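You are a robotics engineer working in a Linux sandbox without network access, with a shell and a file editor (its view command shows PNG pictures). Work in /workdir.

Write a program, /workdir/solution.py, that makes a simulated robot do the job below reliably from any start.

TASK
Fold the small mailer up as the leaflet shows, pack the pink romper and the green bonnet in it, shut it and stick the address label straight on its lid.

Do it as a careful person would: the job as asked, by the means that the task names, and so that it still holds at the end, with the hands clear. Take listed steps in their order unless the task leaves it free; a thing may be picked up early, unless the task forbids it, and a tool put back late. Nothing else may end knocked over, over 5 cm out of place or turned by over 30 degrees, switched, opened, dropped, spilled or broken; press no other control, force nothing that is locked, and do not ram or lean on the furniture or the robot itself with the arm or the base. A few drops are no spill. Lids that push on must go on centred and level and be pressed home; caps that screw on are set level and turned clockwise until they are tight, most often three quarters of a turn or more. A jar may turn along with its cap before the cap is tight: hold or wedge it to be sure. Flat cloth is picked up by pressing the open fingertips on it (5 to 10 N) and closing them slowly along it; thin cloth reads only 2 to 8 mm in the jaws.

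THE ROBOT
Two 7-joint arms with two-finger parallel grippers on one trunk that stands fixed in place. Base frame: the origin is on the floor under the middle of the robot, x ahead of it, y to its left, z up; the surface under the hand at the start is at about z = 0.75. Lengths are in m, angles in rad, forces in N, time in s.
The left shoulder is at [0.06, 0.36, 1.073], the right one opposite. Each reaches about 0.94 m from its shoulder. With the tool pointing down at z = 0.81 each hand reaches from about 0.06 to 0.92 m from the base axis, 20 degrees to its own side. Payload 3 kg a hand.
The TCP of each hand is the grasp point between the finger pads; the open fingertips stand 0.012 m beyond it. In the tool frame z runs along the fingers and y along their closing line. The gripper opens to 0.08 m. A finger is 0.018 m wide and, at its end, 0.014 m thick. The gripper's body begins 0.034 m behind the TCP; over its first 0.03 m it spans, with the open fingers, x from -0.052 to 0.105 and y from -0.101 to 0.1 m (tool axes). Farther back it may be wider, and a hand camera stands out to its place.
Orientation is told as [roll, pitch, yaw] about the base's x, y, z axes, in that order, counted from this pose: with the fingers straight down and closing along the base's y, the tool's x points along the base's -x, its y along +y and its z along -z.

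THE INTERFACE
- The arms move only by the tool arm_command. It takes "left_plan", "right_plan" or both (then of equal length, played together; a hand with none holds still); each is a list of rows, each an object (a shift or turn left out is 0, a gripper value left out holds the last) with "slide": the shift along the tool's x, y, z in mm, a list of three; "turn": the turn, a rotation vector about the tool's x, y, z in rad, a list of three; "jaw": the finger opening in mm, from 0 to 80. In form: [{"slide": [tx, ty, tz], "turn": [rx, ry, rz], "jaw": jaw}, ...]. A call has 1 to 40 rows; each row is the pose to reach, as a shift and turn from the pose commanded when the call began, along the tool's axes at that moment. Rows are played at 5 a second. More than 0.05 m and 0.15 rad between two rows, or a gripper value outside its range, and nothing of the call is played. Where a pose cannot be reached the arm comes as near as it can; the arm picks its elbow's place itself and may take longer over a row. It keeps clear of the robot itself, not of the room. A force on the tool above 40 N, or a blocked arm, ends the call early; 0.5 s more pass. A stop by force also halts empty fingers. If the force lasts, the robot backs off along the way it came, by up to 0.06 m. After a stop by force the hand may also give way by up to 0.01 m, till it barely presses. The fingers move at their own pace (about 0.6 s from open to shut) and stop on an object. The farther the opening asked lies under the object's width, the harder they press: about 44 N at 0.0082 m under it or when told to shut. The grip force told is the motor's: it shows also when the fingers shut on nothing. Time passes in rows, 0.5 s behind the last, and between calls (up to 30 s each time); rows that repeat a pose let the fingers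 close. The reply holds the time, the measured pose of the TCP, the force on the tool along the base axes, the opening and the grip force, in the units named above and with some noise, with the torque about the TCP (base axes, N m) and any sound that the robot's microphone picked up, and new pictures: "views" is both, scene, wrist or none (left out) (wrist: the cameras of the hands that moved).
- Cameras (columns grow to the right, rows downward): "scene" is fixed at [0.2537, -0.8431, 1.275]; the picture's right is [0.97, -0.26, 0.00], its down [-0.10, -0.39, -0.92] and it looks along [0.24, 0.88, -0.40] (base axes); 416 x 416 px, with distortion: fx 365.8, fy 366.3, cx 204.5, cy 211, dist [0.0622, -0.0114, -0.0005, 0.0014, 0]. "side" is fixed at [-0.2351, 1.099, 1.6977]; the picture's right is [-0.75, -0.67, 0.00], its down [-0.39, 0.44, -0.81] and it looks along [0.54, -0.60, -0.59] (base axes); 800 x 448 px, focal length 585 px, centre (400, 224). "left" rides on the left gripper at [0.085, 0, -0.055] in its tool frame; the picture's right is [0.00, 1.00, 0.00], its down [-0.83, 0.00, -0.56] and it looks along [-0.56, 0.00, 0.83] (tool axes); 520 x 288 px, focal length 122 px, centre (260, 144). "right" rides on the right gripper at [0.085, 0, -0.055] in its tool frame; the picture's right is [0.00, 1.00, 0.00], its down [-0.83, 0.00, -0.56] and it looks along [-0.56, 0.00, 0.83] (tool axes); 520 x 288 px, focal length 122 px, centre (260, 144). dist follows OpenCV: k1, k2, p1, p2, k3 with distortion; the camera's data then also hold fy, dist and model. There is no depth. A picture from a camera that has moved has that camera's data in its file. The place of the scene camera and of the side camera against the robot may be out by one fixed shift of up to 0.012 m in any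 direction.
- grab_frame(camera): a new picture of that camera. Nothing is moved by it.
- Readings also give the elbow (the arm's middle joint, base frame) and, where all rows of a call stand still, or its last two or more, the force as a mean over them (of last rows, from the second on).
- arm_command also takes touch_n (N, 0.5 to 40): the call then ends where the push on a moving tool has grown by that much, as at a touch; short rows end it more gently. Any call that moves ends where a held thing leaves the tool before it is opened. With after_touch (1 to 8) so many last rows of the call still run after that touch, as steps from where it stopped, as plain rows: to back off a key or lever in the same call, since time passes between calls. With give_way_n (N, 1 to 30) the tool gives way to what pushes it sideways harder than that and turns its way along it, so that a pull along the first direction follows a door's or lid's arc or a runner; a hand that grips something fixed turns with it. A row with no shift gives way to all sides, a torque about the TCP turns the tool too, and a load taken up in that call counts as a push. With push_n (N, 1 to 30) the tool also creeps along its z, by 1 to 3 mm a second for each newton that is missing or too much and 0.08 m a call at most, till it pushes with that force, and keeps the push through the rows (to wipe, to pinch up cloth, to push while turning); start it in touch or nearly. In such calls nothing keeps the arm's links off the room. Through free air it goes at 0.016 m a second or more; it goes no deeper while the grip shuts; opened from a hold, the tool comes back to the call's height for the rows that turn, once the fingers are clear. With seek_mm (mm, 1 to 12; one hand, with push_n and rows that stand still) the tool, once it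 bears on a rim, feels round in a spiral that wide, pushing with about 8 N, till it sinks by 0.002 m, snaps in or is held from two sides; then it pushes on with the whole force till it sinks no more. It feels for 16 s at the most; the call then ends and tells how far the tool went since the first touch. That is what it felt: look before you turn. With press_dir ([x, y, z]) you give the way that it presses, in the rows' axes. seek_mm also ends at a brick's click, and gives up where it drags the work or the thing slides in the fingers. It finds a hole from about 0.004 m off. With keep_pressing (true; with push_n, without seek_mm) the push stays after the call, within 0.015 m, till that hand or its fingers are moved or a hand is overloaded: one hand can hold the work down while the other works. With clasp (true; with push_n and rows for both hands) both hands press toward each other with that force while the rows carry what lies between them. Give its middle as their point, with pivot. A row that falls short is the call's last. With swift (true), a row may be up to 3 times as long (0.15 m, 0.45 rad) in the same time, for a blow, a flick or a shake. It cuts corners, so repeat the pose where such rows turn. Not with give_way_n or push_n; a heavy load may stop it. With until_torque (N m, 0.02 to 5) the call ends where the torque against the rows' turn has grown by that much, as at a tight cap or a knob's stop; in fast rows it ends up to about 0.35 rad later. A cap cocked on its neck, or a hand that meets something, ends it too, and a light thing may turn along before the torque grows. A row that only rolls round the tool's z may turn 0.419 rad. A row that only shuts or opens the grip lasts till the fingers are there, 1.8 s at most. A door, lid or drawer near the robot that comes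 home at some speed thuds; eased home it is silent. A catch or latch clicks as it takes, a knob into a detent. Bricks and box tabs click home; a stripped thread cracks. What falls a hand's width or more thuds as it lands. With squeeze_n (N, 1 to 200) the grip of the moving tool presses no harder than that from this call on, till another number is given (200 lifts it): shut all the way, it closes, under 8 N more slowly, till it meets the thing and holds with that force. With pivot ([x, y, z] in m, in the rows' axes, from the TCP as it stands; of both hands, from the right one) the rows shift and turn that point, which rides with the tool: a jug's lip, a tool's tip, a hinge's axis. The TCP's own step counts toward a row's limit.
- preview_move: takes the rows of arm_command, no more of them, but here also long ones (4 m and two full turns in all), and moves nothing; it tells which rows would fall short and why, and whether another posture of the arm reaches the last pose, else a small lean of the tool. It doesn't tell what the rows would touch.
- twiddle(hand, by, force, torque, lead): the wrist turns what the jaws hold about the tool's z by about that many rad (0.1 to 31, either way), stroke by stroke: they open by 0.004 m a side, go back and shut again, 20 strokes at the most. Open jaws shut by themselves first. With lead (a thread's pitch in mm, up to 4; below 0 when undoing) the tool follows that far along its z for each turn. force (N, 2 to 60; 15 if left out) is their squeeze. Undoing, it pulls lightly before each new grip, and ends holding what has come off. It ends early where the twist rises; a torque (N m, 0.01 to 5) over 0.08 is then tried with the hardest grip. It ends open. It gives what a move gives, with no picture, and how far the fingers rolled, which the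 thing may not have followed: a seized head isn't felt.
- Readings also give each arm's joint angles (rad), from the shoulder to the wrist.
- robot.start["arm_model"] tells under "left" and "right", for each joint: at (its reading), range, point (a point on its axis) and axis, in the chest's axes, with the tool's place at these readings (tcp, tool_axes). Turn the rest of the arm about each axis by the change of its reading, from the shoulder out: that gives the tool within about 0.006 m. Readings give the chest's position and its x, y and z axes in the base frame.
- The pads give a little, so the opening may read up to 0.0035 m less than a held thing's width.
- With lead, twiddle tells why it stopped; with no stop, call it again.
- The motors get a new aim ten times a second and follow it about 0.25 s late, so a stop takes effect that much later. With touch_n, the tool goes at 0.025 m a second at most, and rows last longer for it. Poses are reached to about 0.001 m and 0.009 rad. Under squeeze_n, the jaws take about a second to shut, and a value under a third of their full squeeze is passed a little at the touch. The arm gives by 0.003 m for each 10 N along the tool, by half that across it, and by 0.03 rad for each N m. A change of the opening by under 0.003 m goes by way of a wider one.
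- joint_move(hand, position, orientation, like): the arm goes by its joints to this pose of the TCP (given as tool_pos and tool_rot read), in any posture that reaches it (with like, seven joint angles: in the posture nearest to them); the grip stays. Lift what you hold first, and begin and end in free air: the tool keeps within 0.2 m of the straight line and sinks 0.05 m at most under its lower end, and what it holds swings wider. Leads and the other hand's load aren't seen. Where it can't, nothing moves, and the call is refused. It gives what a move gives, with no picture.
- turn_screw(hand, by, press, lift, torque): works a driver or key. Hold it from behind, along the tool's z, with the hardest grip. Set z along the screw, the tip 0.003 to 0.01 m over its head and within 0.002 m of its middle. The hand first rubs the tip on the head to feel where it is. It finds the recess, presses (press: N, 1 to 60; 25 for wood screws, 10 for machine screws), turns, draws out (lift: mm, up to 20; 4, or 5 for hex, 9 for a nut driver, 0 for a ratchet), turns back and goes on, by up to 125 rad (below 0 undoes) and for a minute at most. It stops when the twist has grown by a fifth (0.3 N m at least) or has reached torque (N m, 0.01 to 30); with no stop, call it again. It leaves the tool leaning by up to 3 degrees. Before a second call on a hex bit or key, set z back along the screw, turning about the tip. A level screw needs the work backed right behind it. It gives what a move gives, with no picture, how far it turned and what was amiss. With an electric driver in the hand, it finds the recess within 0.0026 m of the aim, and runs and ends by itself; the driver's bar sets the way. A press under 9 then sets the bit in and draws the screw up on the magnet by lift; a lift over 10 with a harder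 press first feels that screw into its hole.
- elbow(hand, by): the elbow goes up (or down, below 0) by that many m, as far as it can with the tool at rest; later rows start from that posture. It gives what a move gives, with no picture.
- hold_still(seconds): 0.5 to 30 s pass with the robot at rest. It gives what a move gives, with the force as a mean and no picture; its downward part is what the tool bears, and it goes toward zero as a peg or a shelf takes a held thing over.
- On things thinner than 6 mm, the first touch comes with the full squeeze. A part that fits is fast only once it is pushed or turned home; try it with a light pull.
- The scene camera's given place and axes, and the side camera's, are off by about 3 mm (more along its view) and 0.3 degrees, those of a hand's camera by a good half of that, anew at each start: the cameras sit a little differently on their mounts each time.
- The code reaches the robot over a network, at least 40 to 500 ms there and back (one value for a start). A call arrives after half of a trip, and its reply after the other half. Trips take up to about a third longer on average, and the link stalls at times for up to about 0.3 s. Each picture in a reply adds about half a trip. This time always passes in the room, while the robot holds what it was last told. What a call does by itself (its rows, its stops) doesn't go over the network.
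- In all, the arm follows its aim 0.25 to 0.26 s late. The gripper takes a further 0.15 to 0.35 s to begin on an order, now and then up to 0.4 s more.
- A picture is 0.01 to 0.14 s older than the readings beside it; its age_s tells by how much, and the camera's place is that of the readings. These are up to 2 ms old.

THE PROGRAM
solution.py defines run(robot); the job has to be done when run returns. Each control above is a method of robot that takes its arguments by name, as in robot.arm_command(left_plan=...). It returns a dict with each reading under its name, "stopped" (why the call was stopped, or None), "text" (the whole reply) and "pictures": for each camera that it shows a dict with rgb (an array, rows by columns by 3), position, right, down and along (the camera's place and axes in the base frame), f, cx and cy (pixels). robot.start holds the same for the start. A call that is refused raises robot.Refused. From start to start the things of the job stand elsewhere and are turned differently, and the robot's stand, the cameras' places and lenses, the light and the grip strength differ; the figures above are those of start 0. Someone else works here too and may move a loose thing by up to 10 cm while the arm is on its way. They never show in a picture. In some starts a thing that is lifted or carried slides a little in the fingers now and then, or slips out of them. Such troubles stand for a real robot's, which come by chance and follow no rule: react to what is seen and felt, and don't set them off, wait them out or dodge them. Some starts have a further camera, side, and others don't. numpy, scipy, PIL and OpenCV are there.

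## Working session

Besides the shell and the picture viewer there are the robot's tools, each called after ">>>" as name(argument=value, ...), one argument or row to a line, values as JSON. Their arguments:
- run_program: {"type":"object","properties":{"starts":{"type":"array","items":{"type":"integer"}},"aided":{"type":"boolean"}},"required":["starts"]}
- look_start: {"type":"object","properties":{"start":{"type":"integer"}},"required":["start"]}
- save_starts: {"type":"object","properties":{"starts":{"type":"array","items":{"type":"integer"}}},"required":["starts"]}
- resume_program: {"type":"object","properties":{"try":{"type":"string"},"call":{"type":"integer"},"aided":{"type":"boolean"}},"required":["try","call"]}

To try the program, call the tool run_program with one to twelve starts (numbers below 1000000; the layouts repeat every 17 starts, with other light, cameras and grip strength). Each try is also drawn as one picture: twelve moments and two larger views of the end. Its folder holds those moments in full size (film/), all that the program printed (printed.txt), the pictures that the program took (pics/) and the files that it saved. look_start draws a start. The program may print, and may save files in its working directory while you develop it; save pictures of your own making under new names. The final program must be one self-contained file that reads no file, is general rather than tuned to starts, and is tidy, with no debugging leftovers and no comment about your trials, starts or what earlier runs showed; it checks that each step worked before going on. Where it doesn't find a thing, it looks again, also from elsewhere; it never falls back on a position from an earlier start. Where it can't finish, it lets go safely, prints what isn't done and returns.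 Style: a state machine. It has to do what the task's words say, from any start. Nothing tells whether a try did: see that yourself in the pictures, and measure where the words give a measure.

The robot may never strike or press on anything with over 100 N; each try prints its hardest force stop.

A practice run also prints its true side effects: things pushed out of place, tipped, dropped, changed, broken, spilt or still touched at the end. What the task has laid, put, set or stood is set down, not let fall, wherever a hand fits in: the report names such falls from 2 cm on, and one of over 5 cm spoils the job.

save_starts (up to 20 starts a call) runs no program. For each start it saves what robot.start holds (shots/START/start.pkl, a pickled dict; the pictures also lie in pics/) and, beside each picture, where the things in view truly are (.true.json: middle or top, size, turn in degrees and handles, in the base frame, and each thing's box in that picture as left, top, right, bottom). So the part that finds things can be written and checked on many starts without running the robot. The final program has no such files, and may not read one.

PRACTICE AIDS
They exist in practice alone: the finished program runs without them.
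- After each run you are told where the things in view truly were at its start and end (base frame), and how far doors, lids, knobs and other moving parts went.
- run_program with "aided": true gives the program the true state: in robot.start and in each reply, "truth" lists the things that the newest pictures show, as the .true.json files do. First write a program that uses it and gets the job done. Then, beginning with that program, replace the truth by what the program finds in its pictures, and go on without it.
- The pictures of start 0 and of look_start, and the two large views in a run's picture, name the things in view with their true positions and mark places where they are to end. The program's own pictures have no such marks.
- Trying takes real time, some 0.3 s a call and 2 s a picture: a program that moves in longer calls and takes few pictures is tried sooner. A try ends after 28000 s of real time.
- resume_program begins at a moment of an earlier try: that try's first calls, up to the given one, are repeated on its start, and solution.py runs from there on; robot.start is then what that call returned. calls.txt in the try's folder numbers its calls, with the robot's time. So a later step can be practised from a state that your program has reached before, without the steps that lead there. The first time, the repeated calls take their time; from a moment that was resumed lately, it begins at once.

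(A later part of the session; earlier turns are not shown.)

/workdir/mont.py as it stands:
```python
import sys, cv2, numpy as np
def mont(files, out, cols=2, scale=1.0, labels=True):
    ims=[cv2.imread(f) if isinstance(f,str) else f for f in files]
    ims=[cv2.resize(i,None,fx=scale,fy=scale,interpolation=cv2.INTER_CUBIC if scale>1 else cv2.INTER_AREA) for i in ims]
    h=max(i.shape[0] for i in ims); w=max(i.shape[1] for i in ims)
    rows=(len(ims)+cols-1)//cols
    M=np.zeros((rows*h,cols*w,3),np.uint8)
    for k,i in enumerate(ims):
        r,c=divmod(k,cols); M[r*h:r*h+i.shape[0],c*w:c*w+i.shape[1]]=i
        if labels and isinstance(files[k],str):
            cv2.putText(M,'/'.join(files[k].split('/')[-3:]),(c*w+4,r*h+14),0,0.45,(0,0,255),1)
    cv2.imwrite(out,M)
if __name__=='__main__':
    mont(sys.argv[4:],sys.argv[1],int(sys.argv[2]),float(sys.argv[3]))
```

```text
truly, parts that move: small mailer right lid wing turns from 90 (shut) to 0 (open) degrees: 0 at the start, 0 to 0 on the way, 0 at the end; small mailer right back ear turns from 90 (shut) to 0 (open) degrees: 0 at the start, 0 to 0 on the way, 0 at the end; small mailer lid turns from 90 (shut) to 0 (open) degrees: -0 at the start, -0 to -0 on the way, -0 at the end; small mailer right outer wall turns from 90 (shut) to 0 (open) degrees: -0 at the start, -0 to -0 on the way, -0 at the end; small mailer back wall turns from 90 (shut) to 0 (open) degrees: -0 at the start, -0 to -0 on the way, -0 at the end; small mailer right wall top turns from 90 (shut) to 0 (open) degrees: -0 at the start, -0 to -0 on the way, -0 at the end; small mailer right inner wall turns from 90 (shut) to 0 (open) degrees: -0 at the start, -0 to -0 on the way, -0 at the end; small mailer tuck flap turns from 90 (shut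) to 0 (open) degrees: -0 at the start, -0 to -0 on the way, -0 at the end
[0.12, 0.075, 0.08, 2.335, 0.079, 1.244, 0.108] [0.333, 0.216, 0.232, 2.157, 0.258, 1.222, 0.475]
[0.117, 0.284, 0.024, 2.581, -0.021, 0.278, 1.155] [0.478, 0.353, 0.07, 2.438, -0.084, 0.354, 1.719]
z [ 69.6 200.    0.3] [ 0.6 -0.6 -1. ]
z [ 70.  199.7   0.4] [ 0.   0.1 -0.9]

start 11: the program ran to its end; ended at 23 s after 24 calls; force stops 0; side effects: none; picture: runs/061_start11/film.png
truly, at the start (base frame, m): small mailer middle [0.389, 0.1, 0.751], turned -87.0 degrees; pink romper middle [0.433, 0.437, 0.758], turned -7.0 degrees; small mailer inside top [0.393, 0.101, 0.753], turned -87.0 degrees; green bonnet middle [0.399, 0.561, 0.759], turned 134.0 degrees; address label middle [0.381, -0.283, 0.825], turned -77.0 degrees; small mailer right lid wing middle [0.555, -0.006, 0.751], turned to 0.0 degrees (shut 90.0, open 0.0); small mailer right back ear middle [0.475, -0.016, 0.751], turned to 0.0 degrees (shut 90.0, open 0.0); small mailer left inner wall middle [0.376, 0.307, 0.751], turned to -0.0 degrees (shut 90.0, open 0.0); small mailer lid middle [0.549, 0.11, 0.751], turned to 0.0 degrees (shut 90.0, open 0.0); small mailer tuck flap middle [0.625, 0.114, 0.751], turned to -0.0 degrees (shut 90.0, open 0.0); small mailer left wall top middle [0.379, 0.272, 0.751], turned to -0.0 degrees (shut 90.0, open 0.0); small mailer back wall middle [0.47, 0.105, 0.751], turned to -0.0 degrees (shut 90.0, open 0.0); small mailer right outer wall middle [0.397, -0.035, 0.751], turned to -0.0 degrees (shut 90.0, open 0.0); small mailer right wall top middle [0.399, -0.071, 0.751], turned to -0.0 degrees (shut 90.0, open 0.0); bagged navy top middle [0.667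, 0.527, 0.782], turned -88.0 degrees; small mailer right inner wall middle [0.401, -0.106, 0.751], turned to -0.0 degrees (shut 90.0, open 0.0)
truly, at the end (base frame, m): small mailer middle [0.389, 0.1, 0.751], turned -87.0 degrees; pink romper middle [0.433, 0.437, 0.758], turned -7.0 degrees; small mailer inside top [0.393, 0.101, 0.753], turned -87.0 degrees; green bonnet middle [0.399, 0.561, 0.759], turned 134.0 degrees; address label middle [0.381, -0.283, 0.825], turned -77.0 degrees; small mailer left inner wall middle [0.376, 0.307, 0.751], turned to -0.0 degrees (shut 90.0, open 0.0); small mailer left wall top middle [0.379, 0.272, 0.751], turned to -0.0 degrees (shut 90.0, open 0.0); small mailer right inner wall middle [0.401, -0.106, 0.751], turned to -0.0 degrees (shut 90.0, open 0.0); small mailer left back ear middle [0.461, 0.226, 0.751], turned to 0.0 degrees (shut 90.0, open 0.0); small mailer right wall top middle [0.399, -0.071, 0.751], turned to -0.0 degrees (shut 90.0, open 0.0); small mailer right back ear middle [0.475, -0.016, 0.751], turned to 0.0 degrees (shut 90.0, open 0.0); small mailer left outer wall middle [0.381, 0.236, 0.751], turned to -0.0 degrees (shut 90.0, open 0.0); small mailer right outer wall middle [0.397, -0.035, 0.751], turned to -0.0 degrees (shut 90.0, open 0.0); small mailer left lid wing middle [0.541, 0.225, 0.751], turned to 0.0 degrees (shut 90.0, open 0.0); small mailer right lid wing middle [0.555, -0.006, 0.751], turned to 0.0 degrees (shut 90.0, open 0.0); label feeder middle [0.423, -0.274, 0.787], turned -77.0 degrees
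truly, parts that move: small mailer right lid wing turns from 90 (shut) to 0 (open) degrees: 0 at the start, 0 to 0 on the way, 0 at the end; small mailer right back ear turns from 90 (shut) to 0 (open) degrees: 0 at the start, 0 to 0 on the way, 0 at the end; small mailer left inner wall turns from 90 (shut) to 0 (open) degrees: -0 at the start, -0 to -0 on the way, -0 at the end; small mailer lid turns from 90 (shut) to 0 (open) degrees: 0 at the start, 0 to 0 on the way, 0 at the end; small mailer tuck flap turns from 90 (shut) to 0 (open) degrees: -0 at the start, -0 to -0 on the way, -0 at the end; small mailer left wall top turns from 90 (shut) to 0 (open) degrees: -0 at the start, -0 to -0 on the way, -0 at the end; small mailer back wall turns from 90 (shut) to 0 (open) degrees: -0 at the start, -0 to -0 on the way, -0 at the end; small mailer right outer wall turns from 90 (shut) to 0 (open) degrees: -0 at the start, -0 to -0 on the way, -0 at the end
[0.105, -0.038, 0.086, 2.487, 0.141, 1.206, 0.155] [0.475, 0.216, 0.105, 2.143, 0.251, 1.255, 0.4]
[0.045, 0.195, 0.087, 2.737, -0.042, 0.208, 1.272] [0.579, 0.361, -0.009, 2.423, 0.005, 0.358, 1.567]
z [ 69.9 199.1   0.5] [ 1.1 -1.   1. ]
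z [ 70.  200.    0.3] [-0.2 -0.5 -0.4]

start 7: the program ran to its end; ended at 22 s after 24 calls; force stops 0; side effects: none; picture: runs/061_start7/film.png
truly, at the start (base frame, m): small mailer middle [0.418, 0.049, 0.751], turned -90.0 degrees; pink romper middle [0.431, 0.367, 0.758], turned 4.0 degrees; small mailer inside top [0.422, 0.049, 0.753], turned -90.0 degrees; green bonnet middle [0.388, 0.493, 0.759], turned -75.0 degrees; address label middle [0.372, -0.328, 0.825], turned -76.0 degrees; small mailer left inner wall middle [0.418, 0.256, 0.751], turned to -0.0 degrees (shut 90.0, open 0.0); small mailer left wall top middle [0.418, 0.221, 0.751], turned to -0.0 degrees (shut 90.0, open 0.0); small mailer left outer wall middle [0.418, 0.185, 0.751], turned to -0.0 degrees (shut 90.0, open 0.0); small mailer left back ear middle [0.497, 0.17, 0.751], turned to 0.0 degrees (shut 90.0, open 0.0); small mailer left front ear middle [0.338, 0.171, 0.751], turned to -0.0 degrees (shut 90.0, open 0.0); small mailer left lid wing middle [0.578, 0.165, 0.751], turned to 0.0 degrees (shut 90.0, open 0.0); small mailer right outer wall middle [0.417, -0.087, 0.751], turned to -0.0 degrees (shut 90.0, open 0.0); small mailer right front ear middle [0.338, -0.071, 0.751], turned to -0.0 degrees (shut 90.0, open 0.0); small mailer right wall top middle [0.417, -0.122, 0.751], turned to -0.0 degrees (shut 90.0, open 0.0); small mailer right back ear middle [0.497, -0.072, 0.751], turned to 0.0 degrees (shut 90.0, open 0.0); small mailer front wall middle [0.337, 0.05, 0.751], turned to 0.0 degrees (shut 90.0, open 0.0)
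truly, at the end (base frame, m): small mailer middle [0.418, 0.049, 0.751], turned -90.0 degrees; pink romper middle [0.431, 0.367, 0.758], turned 4.0 degrees; small mailer inside top [0.422, 0.049, 0.753], turned -90.0 degrees; green bonnet middle [0.388, 0.493, 0.759], turned -75.0 degrees; address label middle [0.372, -0.328, 0.825], turned -76.0 degrees; small mailer right inner wall middle [0.417, -0.157, 0.751], turned to -0.0 degrees (shut 90.0, open 0.0); small mailer left inner wall middle [0.418, 0.256, 0.751], turned to -0.0 degrees (shut 90.0, open 0.0); small mailer right wall top middle [0.417, -0.122, 0.751], turned to -0.0 degrees (shut 90.0, open 0.0); small mailer right back ear middle [0.497, -0.072, 0.751], turned to 0.0 degrees (shut 90.0, open 0.0); small mailer left wall top middle [0.418, 0.221, 0.751], turned to -0.0 degrees (shut 90.0, open 0.0); small mailer left back ear middle [0.497, 0.17, 0.751], turned to 0.0 degrees (shut 90.0, open 0.0); small mailer right outer wall middle [0.417, -0.087, 0.751], turned to -0.0 degrees (shut 90.0, open 0.0); small mailer left outer wall middle [0.418, 0.185, 0.751], turned to -0.0 degrees (shut 90.0, open 0.0); small mailer right lid wing middle [0.577, -0.067, 0.751], turned to 0.0 degrees (shut 90.0, open 0.0); small mailer left lid wing middle [0.578, 0.165, 0.751], turned to 0.0 degrees (shut 90.0, open 0.0); label feeder middle [0.414, -0.318, 0.787], turned -76.0 degrees
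truly, parts that move: small mailer left inner wall turns from 90 (shut) to 0 (open) degrees: -0 at the start, -0 to -0 on the way, -0 at the end; small mailer left wall top turns from 90 (shut) to 0 (open) degrees: -0 at the start, -0 to -0 on the way, -0 at the end; small mailer left outer wall turns from 90 (shut) to 0 (open) degrees: -0 at the start, -0 to -0 on the way, -0 at the end; small mailer left back ear turns from 90 (shut) to 0 (open) degrees: 0 at the start, 0 to 0 on the way, 0 at the end; small mailer left front ear turns from 90 (shut) to 0 (open) degrees: -0 at the start, -0 to -0 on the way, -0 at the end; small mailer left lid wing turns from 90 (shut) to 0 (open) degrees: 0 at the start, 0 to 0 on the way, 0 at the end; small mailer right outer wall turns from 90 (shut) to 0 (open) degrees: -0 at the start, -0 to -0 on the way, -0 at the end; small mailer right front ear turns from 90 (shut) to 0 (open) degrees: -0 at the start, -0 to -0 on the way, -0 at the end
[0.124, 0.093, 0.166, 2.311, 0.14, 1.246, 0.216] [0.271, 0.185, 0.201, 2.19, 0.206, 1.25, 0.365]
[0.147, 0.283, 0.091, 2.576, -0.066, 0.283, 1.346] [0.374, 0.337, 0.072, 2.463, -0.068, 0.346, 1.552]
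z [ 70.6 199.6   0.4] [-0.8  0.9  0. ]
z [ 70.2 200.3   0.3] [-0.2 -0.4 -0.5]

start 3: the program ran to its end; ended at 25 s after 24 calls; force stops 0; side effects: none; picture: runs/061_start3/film.png
truly, at the start (base frame, m): small mailer middle [0.397, -0.1, 0.751], turned -90.0 degrees; pink romper middle [0.43, 0.205, 0.758], turned 0.0 degrees; small mailer inside top [0.401, -0.1, 0.753], turned -90.0 degrees; green bonnet middle [0.431, 0.336, 0.759], turned -73.0 degrees; address label middle [0.355, -0.489, 0.825], turned -83.0 degrees; small mailer right lid wing middle [0.557, -0.216, 0.751], turned to 0.0 degrees (shut 90.0, open 0.0); small mailer right back ear middle [0.476, -0.221, 0.751], turned to 0.0 degrees (shut 90.0, open 0.0); bagged navy top middle [0.667, 0.327, 0.782], turned -88.0 degrees; small mailer right wall top middle [0.397, -0.272, 0.751], turned to -0.0 degrees (shut 90.0, open 0.0); small mailer right inner wall middle [0.397, -0.307, 0.751], turned to -0.0 degrees (shut 90.0, open 0.0); small mailer right outer wall middle [0.397, -0.236, 0.751], turned to -0.0 degrees (shut 90.0, open 0.0); small mailer left inner wall middle [0.397, 0.107, 0.751], turned to -0.0 degrees (shut 90.0, open 0.0); small mailer left back ear middle [0.476, 0.021, 0.751], turned to 0.0 degrees (shut 90.0, open 0.0); small mailer left lid wing middle [0.557, 0.016, 0.751], turned to 0.0 degrees (shut 90.0, open 0.0); small mailer left wall top middle [0.397, 0.072, 0.751], turned to -0.0 degrees (shut 90.0, open 0.0); small mailer lid middle [0.557, -0.1, 0.751], turned to -0.0 degrees (shut 90.0, open 0.0)
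truly, at the end (base frame, m): small mailer middle [0.397, -0.1, 0.751], turned -90.0 degrees; pink romper middle [0.43, 0.205, 0.758], turned 0.0 degrees; small mailer inside top [0.401, -0.1, 0.753], turned -90.0 degrees; green bonnet middle [0.431, 0.336, 0.759], turned -73.0 degrees; address label middle [0.355, -0.489, 0.825], turned -83.0 degrees; small mailer right inner wall middle [0.397, -0.307, 0.751], turned to -0.0 degrees (shut 90.0, open 0.0); small mailer left inner wall middle [0.397, 0.107, 0.751], turned to -0.0 degrees (shut 90.0, open 0.0); small mailer right wall top middle [0.397, -0.272, 0.751], turned to -0.0 degrees (shut 90.0, open 0.0); small mailer left wall top middle [0.397, 0.072, 0.751], turned to -0.0 degrees (shut 90.0, open 0.0); small mailer right back ear middle [0.476, -0.221, 0.751], turned to 0.0 degrees (shut 90.0, open 0.0); small mailer left back ear middle [0.476, 0.021, 0.751], turned to 0.0 degrees (shut 90.0, open 0.0); small mailer right outer wall middle [0.397, -0.236, 0.751], turned to -0.0 degrees (shut 90.0, open 0.0); small mailer left outer wall middle [0.397, 0.036, 0.751], turned to -0.0 degrees (shut 90.0, open 0.0); small mailer right lid wing middle [0.557, -0.216, 0.751], turned to 0.0 degrees (shut 90.0, open 0.0); small mailer left lid wing middle [0.557, 0.016, 0.751], turned to 0.0 degrees (shut 90.0, open 0.0); label feeder middle [0.397, -0.483, 0.787], turned -83.0 degrees
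truly, parts that move: small mailer right lid wing turns from 90 (shut) to 0 (open) degrees: 0 at the start, 0 to 0 on the way, 0 at the end; small mailer right back ear turns from 90 (shut) to 0 (open) degrees: 0 at the start, 0 to 0 on the way, 0 at the end; small mailer right wall top turns from 90 (shut) to 0 (open) degrees: -0 at the start, -0 to -0 on the way, -0 at the end; small mailer right inner wall turns from 90 (shut) to 0 (open) degrees: -0 at the start, -0 to -0 on the way, -0 at the end; small mailer right outer wall turns from 90 (shut) to 0 (open) degrees: -0 at the start, -0 to -0 on the way, -0 at the end; small mailer left inner wall turns from 90 (shut) to 0 (open) degrees: -0 at the start, -0 to -0 on the way, -0 at the end; small mailer left back ear turns from 90 (shut) to 0 (open) degrees: 0 at the start, 0 to 0 on the way, 0 at the end; small mailer left lid wing turns from 90 (shut) to 0 (open) degrees: 0 at the start, 0 to 0 on the way, 0 at the end
[0.391, 0.199, 0.185, 2.173, 0.257, 1.229, 0.438] [0.101, 0.009, 0.096, 2.417, 0.108, 1.23, 0.136]
[0.511, 0.346, 0.049, 2.445, -0.054, 0.351, 1.658] [0.065, 0.23, 0.07, 2.674, -0.052, 0.237, 1.234]
z [7.010e+01 2.003e+02 1.000e-01] [-0.3  0.7  0.5]
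z [ 70.4 200.3   0.4] [ 0.  -0.2  0.5]

start 12: the program ran to its end; ended at 34 s after 24 calls; force stops 0; side effects: none; picture: runs/061_start12/film.png
truly, at the start (base frame, m): small mailer middle [0.387, -0.051, 0.751], turned -92.0 degrees; pink romper middle [0.401, 0.273, 0.758], turned -14.0 degrees; small mailer inside top [0.391, -0.051, 0.753], turned -92.0 degrees; green bonnet middle [0.379, 0.412, 0.759], turned -113.0 degrees; address label middle [0.389, -0.432, 0.825], turned -92.0 degrees; bagged navy top middle [0.667, 0.377, 0.782], turned -88.0 degrees; bagged checked shirt middle [0.722, 0.391, 0.763], turned -89.0 degrees; small mailer left lid wing middle [0.551, 0.059, 0.751], turned to 0.0 degrees (shut 90.0, open 0.0); small mailer right lid wing middle [0.543, -0.172, 0.751], turned to 0.0 degrees (shut 90.0, open 0.0); small mailer left inner wall middle [0.395, 0.156, 0.751], turned to -0.0 degrees (shut 90.0, open 0.0); small mailer right back ear middle [0.463, -0.175, 0.751], turned to 0.0 degrees (shut 90.0, open 0.0); small mailer left back ear middle [0.471, 0.068, 0.751], turned to 0.0 degrees (shut 90.0, open 0.0); small mailer left wall top middle [0.394, 0.121, 0.751], turned to -0.0 degrees (shut 90.0, open 0.0); small mailer lid middle [0.548, -0.056, 0.751], turned to -0.0 degrees (shut 90.0, open 0.0); front flap middle [0.92, 0.383, 1.045], turned to 0.0 degrees (shut 0.0, open 90.0); front flap middle [0.922, 0.387, 0.961], turned to 0.0 degrees (shut 0.0, open 90.0)
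truly, at the end (base frame, m): small mailer middle [0.387, -0.051, 0.751], turned -92.0 degrees; pink romper middle [0.401, 0.273, 0.758], turned -14.0 degrees; small mailer inside top [0.391, -0.051, 0.753], turned -92.0 degrees; green bonnet middle [0.379, 0.412, 0.759], turned -113.0 degrees; address label middle [0.389, -0.432, 0.825], turned -92.0 degrees; small mailer left inner wall middle [0.395, 0.156, 0.751], turned to -0.0 degrees (shut 90.0, open 0.0); small mailer left wall top middle [0.394, 0.121, 0.751], turned to -0.0 degrees (shut 90.0, open 0.0); small mailer right inner wall middle [0.38, -0.257, 0.751], turned to -0.0 degrees (shut 90.0, open 0.0); small mailer left back ear middle [0.471, 0.068, 0.751], turned to 0.0 degrees (shut 90.0, open 0.0); small mailer right wall top middle [0.381, -0.222, 0.751], turned to -0.0 degrees (shut 90.0, open 0.0); small mailer right back ear middle [0.463, -0.175, 0.751], turned to 0.0 degrees (shut 90.0, open 0.0); small mailer left outer wall middle [0.392, 0.085, 0.751], turned to -0.0 degrees (shut 90.0, open 0.0); small mailer right outer wall middle [0.383, -0.187, 0.751], turned to -0.0 degrees (shut 90.0, open 0.0); small mailer left lid wing middle [0.551, 0.059, 0.751], turned to 0.0 degrees (shut 90.0, open 0.0); small mailer right lid wing middle [0.543, -0.172, 0.751], turned to 0.0 degrees (shut 90.0, open 0.0); label feeder middle [0.432, -0.433, 0.787], turned -92.0 degrees
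truly, parts that move: small mailer left lid wing turns from 90 (shut) to 0 (open) degrees: 0 at the start, 0 to 0 on the way, 0 at the end; small mailer right lid wing turns from 90 (shut) to 0 (open) degrees: 0 at the start, 0 to 0 on the way, 0 at the end; small mailer left inner wall turns from 90 (shut) to 0 (open) degrees: -0 at the start, -0 to -0 on the way, -0 at the end; small mailer right back ear turns from 90 (shut) to 0 (open) degrees: 0 at the start, 0 to 0 on the way, 0 at the end; small mailer left back ear turns from 90 (shut) to 0 (open) degrees: 0 at the start, 0 to 0 on the way, 0 at the end; small mailer left wall top turns from 90 (shut) to 0 (open) degrees: -0 at the start, -0 to -0 on the way, -0 at the end; small mailer lid turns from 90 (shut) to 0 (open) degrees: -0 at the start, -0 to -0 on the way, -0 at the end; front flap turns from 0 (shut) to 90 (open) degrees: 0 at the start, 0 to 0 on the way, 0 at the end
[0.271, 0.141, 0.229, 2.248, 0.211, 1.241, 0.353] [0.236, -0.007, 0.072, 2.436, 0.173, 1.218, 0.239]
[0.351, 0.304, 0.115, 2.529, -0.106, 0.312, 1.571] [0.192, 0.206, 0.065, 2.702, -0.059, 0.234, 1.398]
z [ 70.  199.6   0.2] [0.5 0.7 0.4]
z [ 70.2 199.9   0.3] [ 1.5 -0.5  0.9]

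start 9: the program ran to its end; ended at 16 s after 17 calls; force stops 1, the hardest at 40 N; side effects: none; picture: runs/061_start9/film.png
truly, at the start (base frame, m): small mailer middle [0.488, -0.049, 0.751], turned -91.0 degrees; pink romper middle [0.526, 0.274, 0.758], turned 7.0 degrees; small mailer inside top [0.492, -0.049, 0.753], turned -91.0 degrees; green bonnet middle [0.495, 0.393, 0.759], turned 9.0 degrees; address label middle [0.458, -0.452, 0.825], turned -81.0 degrees; small mailer left inner wall middle [0.492, 0.158, 0.751], turned to -0.0 degrees (shut 90.0, open 0.0); small mailer left wall top middle [0.491, 0.123, 0.751], turned to -0.0 degrees (shut 90.0, open 0.0); small mailer left outer wall middle [0.49, 0.087, 0.751], turned to -0.0 degrees (shut 90.0, open 0.0); small mailer left back ear middle [0.57, 0.071, 0.751], turned to 0.0 degrees (shut 90.0, open 0.0); small mailer right back ear middle [0.565, -0.171, 0.751], turned to 0.0 degrees (shut 90.0, open 0.0); small mailer right lid wing middle [0.646, -0.167, 0.751], turned to 0.0 degrees (shut 90.0, open 0.0); small mailer left front ear middle [0.411, 0.074, 0.751], turned to -0.0 degrees (shut 90.0, open 0.0); small mailer right wall top middle [0.485, -0.221, 0.751], turned to -0.0 degrees (shut 90.0, open 0.0); small mailer right inner wall middle [0.484, -0.256, 0.751], turned to -0.0 degrees (shut 90.0, open 0.0); small mailer right outer wall middle [0.485, -0.185, 0.751], turned to -0.0 degrees (shut 90.0, open 0.0); small mailer left lid wing middle [0.65, 0.064, 0.751], turned to 0.0 degrees (shut 90.0, open 0.0)
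truly, at the end (base frame, m): small mailer middle [0.488, -0.049, 0.751], turned -91.0 degrees; pink romper middle [0.526, 0.274, 0.758], turned 7.0 degrees; small mailer inside top [0.492, -0.049, 0.753], turned -91.0 degrees; green bonnet middle [0.495, 0.393, 0.759], turned 9.0 degrees; address label middle [0.458, -0.452, 0.825], turned -81.0 degrees; small mailer left inner wall middle [0.492, 0.158, 0.751], turned to -0.0 degrees (shut 90.0, open 0.0); small mailer left wall top middle [0.491, 0.123, 0.751], turned to -0.0 degrees (shut 90.0, open 0.0); small mailer left back ear middle [0.57, 0.071, 0.751], turned to 0.0 degrees (shut 90.0, open 0.0); small mailer right inner wall middle [0.484, -0.256, 0.751], turned to -0.0 degrees (shut 90.0, open 0.0); small mailer right wall top middle [0.485, -0.221, 0.751], turned to -0.0 degrees (shut 90.0, open 0.0); small mailer right back ear middle [0.565, -0.171, 0.751], turned to 0.0 degrees (shut 90.0, open 0.0); small mailer left outer wall middle [0.49, 0.087, 0.751], turned to -0.0 degrees (shut 90.0, open 0.0); small mailer right outer wall middle [0.485, -0.185, 0.751], turned to -0.0 degrees (shut 90.0, open 0.0); small mailer left lid wing middle [0.65, 0.064, 0.751], turned to 0.0 degrees (shut 90.0, open 0.0); small mailer right lid wing middle [0.646, -0.167, 0.751], turned to 0.0 degrees (shut 90.0, open 0.0); small mailer left front ear middle [0.411, 0.074, 0.751], turned to -0.0 degrees (shut 90.0, open 0.0)
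truly, parts that move: small mailer left inner wall turns from 90 (shut) to 0 (open) degrees: -0 at the start, -0 to -0 on the way, -0 at the end; small mailer left wall top turns from 90 (shut) to 0 (open) degrees: -0 at the start, -0 to -0 on the way, -0 at the end; small mailer left outer wall turns from 90 (shut) to 0 (open) degrees: -0 at the start, -0 to -0 on the way, -0 at the end; small mailer left back ear turns from 90 (shut) to 0 (open) degrees: 0 at the start, 0 to 0 on the way, 0 at the end; small mailer right back ear turns from 90 (shut) to 0 (open) degrees: 0 at the start, 0 to 0 on the way, 0 at the end; small mailer right lid wing turns from 90 (shut) to 0 (open) degrees: 0 at the start, 0 to 0 on the way, 0 at the end; small mailer left front ear turns from 90 (shut) to 0 (open) degrees: -0 at the start, -0 to -0 on the way, -0 at the end; small mailer right wall top turns from 90 (shut) to 0 (open) degrees: -0 at the start, -0 to -0 on the way, -0 at the end
[0.241, 0.36, 0.188, 1.93, 0.14, 1.344, 0.347] [0.173, 0.258, 0.082, 2.077, 0.117, 1.318, 0.218]
[0.389, 0.461, 0.007, 2.232, 0.002, 0.449, 1.426] [0.26, 0.389, -0.037, 2.367, 0.033, 0.387, 1.262]
TROUBLE stopped in row 6 (left hand): the force on the tool passed its limit at 40 N (the readings are from after the stop); the commanded pose is now the measured one t: 16.3
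left_tool_pos: [0.5612, 0.1489, 0.7624]
left_tool_rot: [0.0, 0.003, 1.03]
left_wrist_force: [0.9, -0.3, 0.6]
left_wrist_torque: [0.03, 0.08, -0.03]
left_width: 0.0
left_finger_force: 1.7
left_joint angles: [0.394, 0.562, 0.003, 2.204, 0.002, 0.375, 1.426]
left_elbow: [0.2813, 0.2663, 1.2968]

start 5: the program ran to its end; ended at 22 s after 24 calls; force stops 0; side effects: none; picture: runs/061_start5/film.png
truly, at the start (base frame, m): small mailer middle [0.547, -0.1, 0.751], turned -90.0 degrees; pink romper middle [0.591, 0.241, 0.758], turned 6.0 degrees; small mailer inside top [0.551, -0.1, 0.753], turned -90.0 degrees; green bonnet middle [0.513, 0.367, 0.759], turned -85.0 degrees; address label middle [0.547, -0.46, 0.825], turned -90.0 degrees; small mailer right inner wall middle [0.547, -0.307, 0.751], turned to -0.0 degrees (shut 90.0, open 0.0); small mailer right wall top middle [0.547, -0.272, 0.751], turned to -0.0 degrees (shut 90.0, open 0.0); small mailer right back ear middle [0.626, -0.221, 0.751], turned to 0.0 degrees (shut 90.0, open 0.0); small mailer right outer wall middle [0.547, -0.236, 0.751], turned to -0.0 degrees (shut 90.0, open 0.0); label feeder middle [0.59, -0.46, 0.787], turned -90.0 degrees; small mailer right lid wing middle [0.707, -0.216, 0.751], turned to 0.0 degrees (shut 90.0, open 0.0); small mailer right front ear middle [0.467, -0.221, 0.751], turned to -0.0 degrees (shut 90.0, open 0.0); small mailer left inner wall middle [0.547, 0.107, 0.751], turned to -0.0 degrees (shut 90.0, open 0.0); bagged navy top middle [0.817, 0.327, 0.782], turned -88.0 degrees; small mailer left wall top middle [0.547, 0.072, 0.751], turned to -0.0 degrees (shut 90.0, open 0.0); small mailer left back ear middle [0.626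, 0.021, 0.751], turned to 0.0 degrees (shut 90.0, open 0.0)
truly, at the end (base frame, m): small mailer middle [0.547, -0.1, 0.751], turned -90.0 degrees; pink romper middle [0.591, 0.241, 0.758], turned 6.0 degrees; small mailer inside top [0.551, -0.1, 0.753], turned -90.0 degrees; green bonnet middle [0.513, 0.367, 0.759], turned -85.0 degrees; address label middle [0.547, -0.46, 0.825], turned -90.0 degrees; small mailer right inner wall middle [0.547, -0.307, 0.751], turned to -0.0 degrees (shut 90.0, open 0.0); small mailer left inner wall middle [0.547, 0.107, 0.751], turned to -0.0 degrees (shut 90.0, open 0.0); small mailer right wall top middle [0.547, -0.272, 0.751], turned to -0.0 degrees (shut 90.0, open 0.0); small mailer left wall top middle [0.547, 0.072, 0.751], turned to -0.0 degrees (shut 90.0, open 0.0); small mailer right back ear middle [0.626, -0.221, 0.751], turned to 0.0 degrees (shut 90.0, open 0.0); small mailer left back ear middle [0.626, 0.021, 0.751], turned to 0.0 degrees (shut 90.0, open 0.0); small mailer right outer wall middle [0.547, -0.236, 0.751], turned to -0.0 degrees (shut 90.0, open 0.0); small mailer left outer wall middle [0.547, 0.036, 0.751], turned to -0.0 degrees (shut 90.0, open 0.0); small mailer right lid wing middle [0.707, -0.216, 0.751], turned to 0.0 degrees (shut 90.0, open 0.0); label feeder middle [0.59, -0.46, 0.787], turned -90.0 degrees; small mailer left lid wing middle [0.707, 0.016, 0.751], turned to 0.0 degrees (shut 90.0, open 0.0)
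truly, parts that move: small mailer right inner wall turns from 90 (shut) to 0 (open) degrees: -0 at the start, -0 to -0 on the way, -0 at the end; small mailer right wall top turns from 90 (shut) to 0 (open) degrees: -0 at the start, -0 to -0 on the way, -0 at the end; small mailer right back ear turns from 90 (shut) to 0 (open) degrees: 0 at the start, 0 to 0 on the way, 0 at the end; small mailer right outer wall turns from 90 (shut) to 0 (open) degrees: -0 at the start, -0 to -0 on the way, -0 at the end; small mailer right lid wing turns from 90 (shut) to 0 (open) degrees: 0 at the start, 0 to 0 on the way, 0 at the end; small mailer right front ear turns from 90 (shut) to 0 (open) degrees: -0 at the start, -0 to -0 on the way, -0 at the end; small mailer left inner wall turns from 90 (shut) to 0 (open) degrees: -0 at the start, -0 to -0 on the way, -0 at the end; small mailer left wall top turns from 90 (shut) to 0 (open) degrees: -0 at the start, -0 to -0 on the way, -0 at the end
[0.318, 0.578, 0.155, 1.583, 0.148, 1.463, 0.419] [0.11, 0.403, 0.04, 1.852, 0.059, 1.41, 0.127]
[0.506, 0.607, -0.07, 1.958, 0.075, 0.578, 1.433] [0.211, 0.499, -0.094, 2.162, 0.098, 0.489, 1.089]
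z [ 69.8 200.6   0.3] [ 0.4 -0.9  0. ]
z [ 70.7 199.9   0.5] [-1.1  0.1  0.1]

start 13: the program ran to its end; ended at 27 s after 24 calls; force stops 0; side effects: none; picture: runs/061_start13/film.png
truly, at the start (base frame, m): small mailer middle [0.547, 0.0, 0.751], turned -90.0 degrees; pink romper middle [0.58, 0.305, 0.758], turned 0.0 degrees; small mailer inside top [0.551, 0.0, 0.753], turned -90.0 degrees; green bonnet middle [0.594, 0.406, 0.759], turned -19.0 degrees; address label middle [0.526, -0.362, 0.825], turned -86.0 degrees; label feeder middle [0.569, -0.359, 0.787], turned -86.0 degrees; small mailer right inner wall middle [0.547, -0.207, 0.751], turned to -0.0 degrees (shut 90.0, open 0.0); small mailer right wall top middle [0.547, -0.172, 0.751], turned to -0.0 degrees (shut 90.0, open 0.0); small mailer right outer wall middle [0.547, -0.136, 0.751], turned to -0.0 degrees (shut 90.0, open 0.0); small mailer right back ear middle [0.626, -0.121, 0.751], turned to 0.0 degrees (shut 90.0, open 0.0); small mailer left inner wall middle [0.547, 0.207, 0.751], turned to -0.0 degrees (shut 90.0, open 0.0); small mailer left wall top middle [0.547, 0.172, 0.751], turned to -0.0 degrees (shut 90.0, open 0.0); small mailer right front ear middle [0.468, -0.121, 0.751], turned to -0.0 degrees (shut 90.0, open 0.0); small mailer right lid wing middle [0.707, -0.116, 0.751], turned to 0.0 degrees (shut 90.0, open 0.0); small mailer left outer wall middle [0.547, 0.136, 0.751], turned to -0.0 degrees (shut 90.0, open 0.0); small mailer left front ear middle [0.468, 0.121, 0.751], turned to -0.0 degrees (shut 90.0, open 0.0)
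truly, at the end (base frame, m): small mailer middle [0.547, 0.0, 0.751], turned -90.0 degrees; pink romper middle [0.58, 0.305, 0.758], turned 0.0 degrees; small mailer inside top [0.551, 0.0, 0.753], turned -90.0 degrees; green bonnet middle [0.594, 0.406, 0.759], turned -19.0 degrees; address label middle [0.526, -0.362, 0.825], turned -86.0 degrees; small mailer left inner wall middle [0.547, 0.207, 0.751], turned to -0.0 degrees (shut 90.0, open 0.0); small mailer left wall top middle [0.547, 0.172, 0.751], turned to -0.0 degrees (shut 90.0, open 0.0); small mailer right inner wall middle [0.547, -0.207, 0.751], turned to -0.0 degrees (shut 90.0, open 0.0); small mailer left back ear middle [0.626, 0.121, 0.751], turned to 0.0 degrees (shut 90.0, open 0.0); small mailer right wall top middle [0.547, -0.172, 0.751], turned to -0.0 degrees (shut 90.0, open 0.0); small mailer right back ear middle [0.626, -0.121, 0.751], turned to 0.0 degrees (shut 90.0, open 0.0); small mailer left outer wall middle [0.547, 0.136, 0.751], turned to -0.0 degrees (shut 90.0, open 0.0); small mailer right outer wall middle [0.547, -0.136, 0.751], turned to -0.0 degrees (shut 90.0, open 0.0); small mailer left lid wing middle [0.707, 0.116, 0.751], turned to 0.0 degrees (shut 90.0, open 0.0); small mailer right lid wing middle [0.707, -0.116, 0.751], turned to 0.0 degrees (shut 90.0, open 0.0); label feeder middle [0.569, -0.359, 0.787], turned -86.0 degrees
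truly, parts that move: small mailer right inner wall turns from 90 (shut) to 0 (open) degrees: -0 at the start, -0 to -0 on the way, -0 at the end; small mailer right wall top turns from 90 (shut) to 0 (open) degrees: -0 at the start, -0 to -0 on the way, -0 at the end; small mailer right outer wall turns from 90 (shut) to 0 (open) degrees: -0 at the start, -0 to -0 on the way, -0 at the end; small mailer right back ear turns from 90 (shut) to 0 (open) degrees: 0 at the start, 0 to 0 on the way, 0 at the end; small mailer left inner wall turns from 90 (shut) to 0 (open) degrees: -0 at the start, -0 to -0 on the way, -0 at the end; small mailer left wall top turns from 90 (shut) to 0 (open) degrees: -0 at the start, -0 to -0 on the way, -0 at the end; small mailer right front ear turns from 90 (shut) to 0 (open) degrees: -0 at the start, -0 to -0 on the way, -0 at the end; small mailer right lid wing turns from 90 (shut) to 0 (open) degrees: 0 at the start, 0 to 0 on the way, 0 at the end
[0.199, 0.463, 0.122, 1.765, 0.105, 1.415, 0.278] [0.195, 0.456, 0.12, 1.778, 0.106, 1.414, 0.274]
[0.351, 0.538, -0.061, 2.089, 0.063, 0.513, 1.293] [0.34, 0.539, -0.061, 2.098, 0.066, 0.513, 1.278]
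z [ 71.1 198.8   0.3] [-0.3 -0.5 -0.1]
z [ 69.5 200.8   0.5] [-0.2  0.3  1. ]

start 1: the program ran to its end; ended at 24 s after 24 calls; force stops 0; side effects: none; picture: runs/061_start1/film.png
truly, at the start (base frame, m): small mailer middle [0.597, -0.05, 0.751], turned -90.0 degrees; pink romper middle [0.627, 0.27, 0.758], turned -7.0 degrees; small mailer inside top [0.601, -0.05, 0.753], turned -90.0 degrees; green bonnet middle [0.606, 0.399, 0.759], turned 82.0 degrees; address label middle [0.585, -0.407, 0.825], turned -111.0 degrees; small mailer right inner wall middle [0.597, -0.257, 0.751], turned to -0.0 degrees (shut 90.0, open 0.0); small mailer right wall top middle [0.597, -0.222, 0.751], turned to -0.0 degrees (shut 90.0, open 0.0); small mailer right outer wall middle [0.597, -0.186, 0.751], turned to -0.0 degrees (shut 90.0, open 0.0); small mailer right back ear middle [0.676, -0.171, 0.751], turned to 0.0 degrees (shut 90.0, open 0.0); label feeder middle [0.625, -0.422, 0.787], turned -111.0 degrees; small mailer right lid wing middle [0.757, -0.166, 0.751], turned to 0.0 degrees (shut 90.0, open 0.0); small mailer right front ear middle [0.518, -0.171, 0.751], turned to -0.0 degrees (shut 90.0, open 0.0); small mailer left inner wall middle [0.597, 0.157, 0.751], turned to -0.0 degrees (shut 90.0, open 0.0); small mailer back wall middle [0.678, -0.05, 0.751], turned to -0.0 degrees (shut 90.0, open 0.0); small mailer left wall top middle [0.597, 0.122, 0.751], turned to -0.0 degrees (shut 90.0, open 0.0); small mailer lid middle [0.757, -0.05, 0.751], turned to -0.0 degrees (shut 90.0, open 0.0)
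truly, at the end (base frame, m): small mailer middle [0.597, -0.05, 0.751], turned -90.0 degrees; pink romper middle [0.627, 0.27, 0.758], turned -7.0 degrees; small mailer inside top [0.601, -0.05, 0.753], turned -90.0 degrees; green bonnet middle [0.606, 0.399, 0.759], turned 82.0 degrees; address label middle [0.585, -0.407, 0.825], turned -111.0 degrees; small mailer right inner wall middle [0.597, -0.257, 0.751], turned to -0.0 degrees (shut 90.0, open 0.0); small mailer left inner wall middle [0.597, 0.157, 0.751], turned to -0.0 degrees (shut 90.0, open 0.0); small mailer right wall top middle [0.597, -0.222, 0.751], turned to -0.0 degrees (shut 90.0, open 0.0); small mailer left wall top middle [0.597, 0.122, 0.751], turned to -0.0 degrees (shut 90.0, open 0.0); small mailer right back ear middle [0.676, -0.171, 0.751], turned to 0.0 degrees (shut 90.0, open 0.0); small mailer left back ear middle [0.676, 0.071, 0.751], turned to 0.0 degrees (shut 90.0, open 0.0); small mailer right outer wall middle [0.597, -0.186, 0.751], turned to -0.0 degrees (shut 90.0, open 0.0); small mailer left outer wall middle [0.597, 0.086, 0.751], turned to -0.0 degrees (shut 90.0, open 0.0); small mailer right lid wing middle [0.757, -0.166, 0.751], turned to 0.0 degrees (shut 90.0, open 0.0); small mailer left lid wing middle [0.757, 0.066, 0.751], turned to 0.0 degrees (shut 90.0, open 0.0); label feeder middle [0.625, -0.422, 0.787], turned -111.0 degrees
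truly, parts that move: small mailer right inner wall turns from 90 (shut) to 0 (open) degrees: -0 at the start, -0 to -0 on the way, -0 at the end; small mailer right wall top turns from 90 (shut) to 0 (open) degrees: -0 at the start, -0 to -0 on the way, -0 at the end; small mailer right outer wall turns from 90 (shut) to 0 (open) degrees: -0 at the start, -0 to -0 on the way, -0 at the end; small mailer right back ear turns from 90 (shut) to 0 (open) degrees: 0 at the start, 0 to 0 on the way, 0 at the end; small mailer right lid wing turns from 90 (shut) to 0 (open) degrees: 0 at the start, 0 to 0 on the way, 0 at the end; small mailer right front ear turns from 90 (shut) to 0 (open) degrees: -0 at the start, -0 to -0 on the way, -0 at the end; small mailer left inner wall turns from 90 (shut) to 0 (open) degrees: -0 at the start, -0 to -0 on the way, -0 at the end; small mailer back wall turns from 90 (shut) to 0 (open) degrees: -0 at the start, -0 to -0 on the way, -0 at the end
[0.243, 0.656, 0.138, 1.456, 0.101, 1.524, 0.344] [0.124, 0.572, 0.105, 1.58, 0.056, 1.51, 0.204]
[0.412, 0.67, -0.086, 1.836, 0.094, 0.642, 1.318] [0.264, 0.618, -0.084, 1.939, 0.094, 0.592, 1.166]
z [ 70.8 199.1   0.3] [-0.3  0.8  1. ]
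z [ 70.  199.3   0.4] [ 0.3 -0.1  0.5]

start 16: the program ran to its end; ended at 21 s after 24 calls; force stops 0; side effects: none; picture: runs/061_start16/film.png
truly, at the start (base frame, m): small mailer middle [0.588, -0.05, 0.751], turned -88.0 degrees; pink romper middle [0.581, 0.285, 0.758], turned -17.0 degrees; small mailer inside top [0.592, -0.05, 0.753], turned -88.0 degrees; green bonnet middle [0.622, 0.39, 0.759], turned 175.0 degrees; address label middle [0.568, -0.405, 0.825], turned -98.0 degrees; small mailer right outer wall middle [0.592, -0.186, 0.751], turned to -0.0 degrees (shut 90.0, open 0.0); small mailer right wall top middle [0.593, -0.221, 0.751], turned to -0.0 degrees (shut 90.0, open 0.0); small mailer right back ear middle [0.671, -0.169, 0.751], turned to 0.0 degrees (shut 90.0, open 0.0); small mailer right inner wall middle [0.594, -0.256, 0.751], turned to -0.0 degrees (shut 90.0, open 0.0); small mailer right front ear middle [0.512, -0.173, 0.751], turned to -0.0 degrees (shut 90.0, open 0.0); small mailer right lid wing middle [0.751, -0.161, 0.751], turned to 0.0 degrees (shut 90.0, open 0.0); small mailer back wall middle [0.669, -0.047, 0.751], turned to -0.0 degrees (shut 90.0, open 0.0); small mailer front wall middle [0.508, -0.052, 0.751], turned to 0.0 degrees (shut 90.0, open 0.0); label feeder middle [0.611, -0.41, 0.787], turned -98.0 degrees; small mailer left inner wall middle [0.582, 0.157, 0.751], turned to -0.0 degrees (shut 90.0, open 0.0); small mailer lid middle [0.749, -0.045, 0.751], turned to 0.0 degrees (shut 90.0, open 0.0)
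truly, at the end (base frame, m): small mailer middle [0.588, -0.05, 0.751], turned -88.0 degrees; pink romper middle [0.581, 0.285, 0.758], turned -17.0 degrees; small mailer inside top [0.592, -0.05, 0.753], turned -88.0 degrees; green bonnet middle [0.622, 0.39, 0.759], turned 175.0 degrees; address label middle [0.568, -0.405, 0.825], turned -98.0 degrees; small mailer left inner wall middle [0.582, 0.157, 0.751], turned to -0.0 degrees (shut 90.0, open 0.0); small mailer left wall top middle [0.583, 0.122, 0.751], turned to -0.0 degrees (shut 90.0, open 0.0); small mailer right inner wall middle [0.594, -0.256, 0.751], turned to -0.0 degrees (shut 90.0, open 0.0); small mailer left back ear middle [0.664, 0.074, 0.751], turned to 0.0 degrees (shut 90.0, open 0.0); small mailer right wall top middle [0.593, -0.221, 0.751], turned to -0.0 degrees (shut 90.0, open 0.0); small mailer right back ear middle [0.671, -0.169, 0.751], turned to 0.0 degrees (shut 90.0, open 0.0); small mailer left outer wall middle [0.584, 0.086, 0.751], turned to -0.0 degrees (shut 90.0, open 0.0); small mailer right outer wall middle [0.592, -0.186, 0.751], turned to -0.0 degrees (shut 90.0, open 0.0); small mailer left lid wing middle [0.745, 0.07, 0.751], turned to 0.0 degrees (shut 90.0, open 0.0); small mailer right lid wing middle [0.751, -0.161, 0.751], turned to 0.0 degrees (shut 90.0, open 0.0); label feeder middle [0.611, -0.41, 0.787], turned -98.0 degrees
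truly, parts that move: small mailer right outer wall turns from 90 (shut) to 0 (open) degrees: -0 at the start, -0 to -0 on the way, -0 at the end; small mailer right wall top turns from 90 (shut) to 0 (open) degrees: -0 at the start, -0 to -0 on the way, -0 at the end; small mailer right back ear turns from 90 (shut) to 0 (open) degrees: 0 at the start, 0 to 0 on the way, 0 at the end; small mailer right inner wall turns from 90 (shut) to 0 (open) degrees: -0 at the start, -0 to -0 on the way, -0 at the end; small mailer right front ear turns from 90 (shut) to 0 (open) degrees: -0 at the start, -0 to -0 on the way, -0 at the end; small mailer right lid wing turns from 90 (shut) to 0 (open) degrees: 0 at the start, 0 to 0 on the way, 0 at the end; small mailer back wall turns from 90 (shut) to 0 (open) degrees: -0 at the start, -0 to -0 on the way, -0 at the end; small mailer front wall turns from 90 (shut) to 0 (open) degrees: 0 at the start, 0 to 0 on the way, 0 at the end
[0.237, 0.602, 0.14, 1.539, 0.117, 1.487, 0.372] [0.178, 0.557, 0.044, 1.602, 0.073, 1.499, 0.162]
[0.419, 0.634, -0.082, 1.909, 0.084, 0.599, 1.367] [0.307, 0.616, -0.124, 1.941, 0.131, 0.593, 1.105]
z [ 69.9 199.9   0.5] [0.4 0.7 0.2]
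z [ 70.  200.2   0.5] [ 0.4  0.5 -1.2]
```

```bash
cd /workdir
ls runs/061_start0/pics | tr '\n' ' '; python3 -c "
from mont import mont
import glob
f=sorted(glob.glob('runs/061_start0/pics/*.png')); f=[x for x in f if 'scene' not in x and 'side' not in x and '/000' not in x]
g=sorted(glob.glob('runs/061_start1/pics/*.png')); g=[x for x in g if 'scene' not in x and 'side' not in x and '/000' not in x]
mont(f[:8]+g[:4],'v/a.png',3,1.0)"
```

```text
000_left.json 000_left.png 000_right.json 000_right.png 000_scene.json 000_scene.png 000_side.json 000_side.png 005_left.json 005_left.png 006_right.json 006_right.png 007_scene.json 007_scene.png 009_left.json 009_left.png 010_right.json 010_right.png 013_left.json 013_left.png 014_right.json 014_right.png 016_left.json 016_left.png 017_right.json 017_right.png 027_left.json 027_left.png 028_right.json 028_right.png 
```

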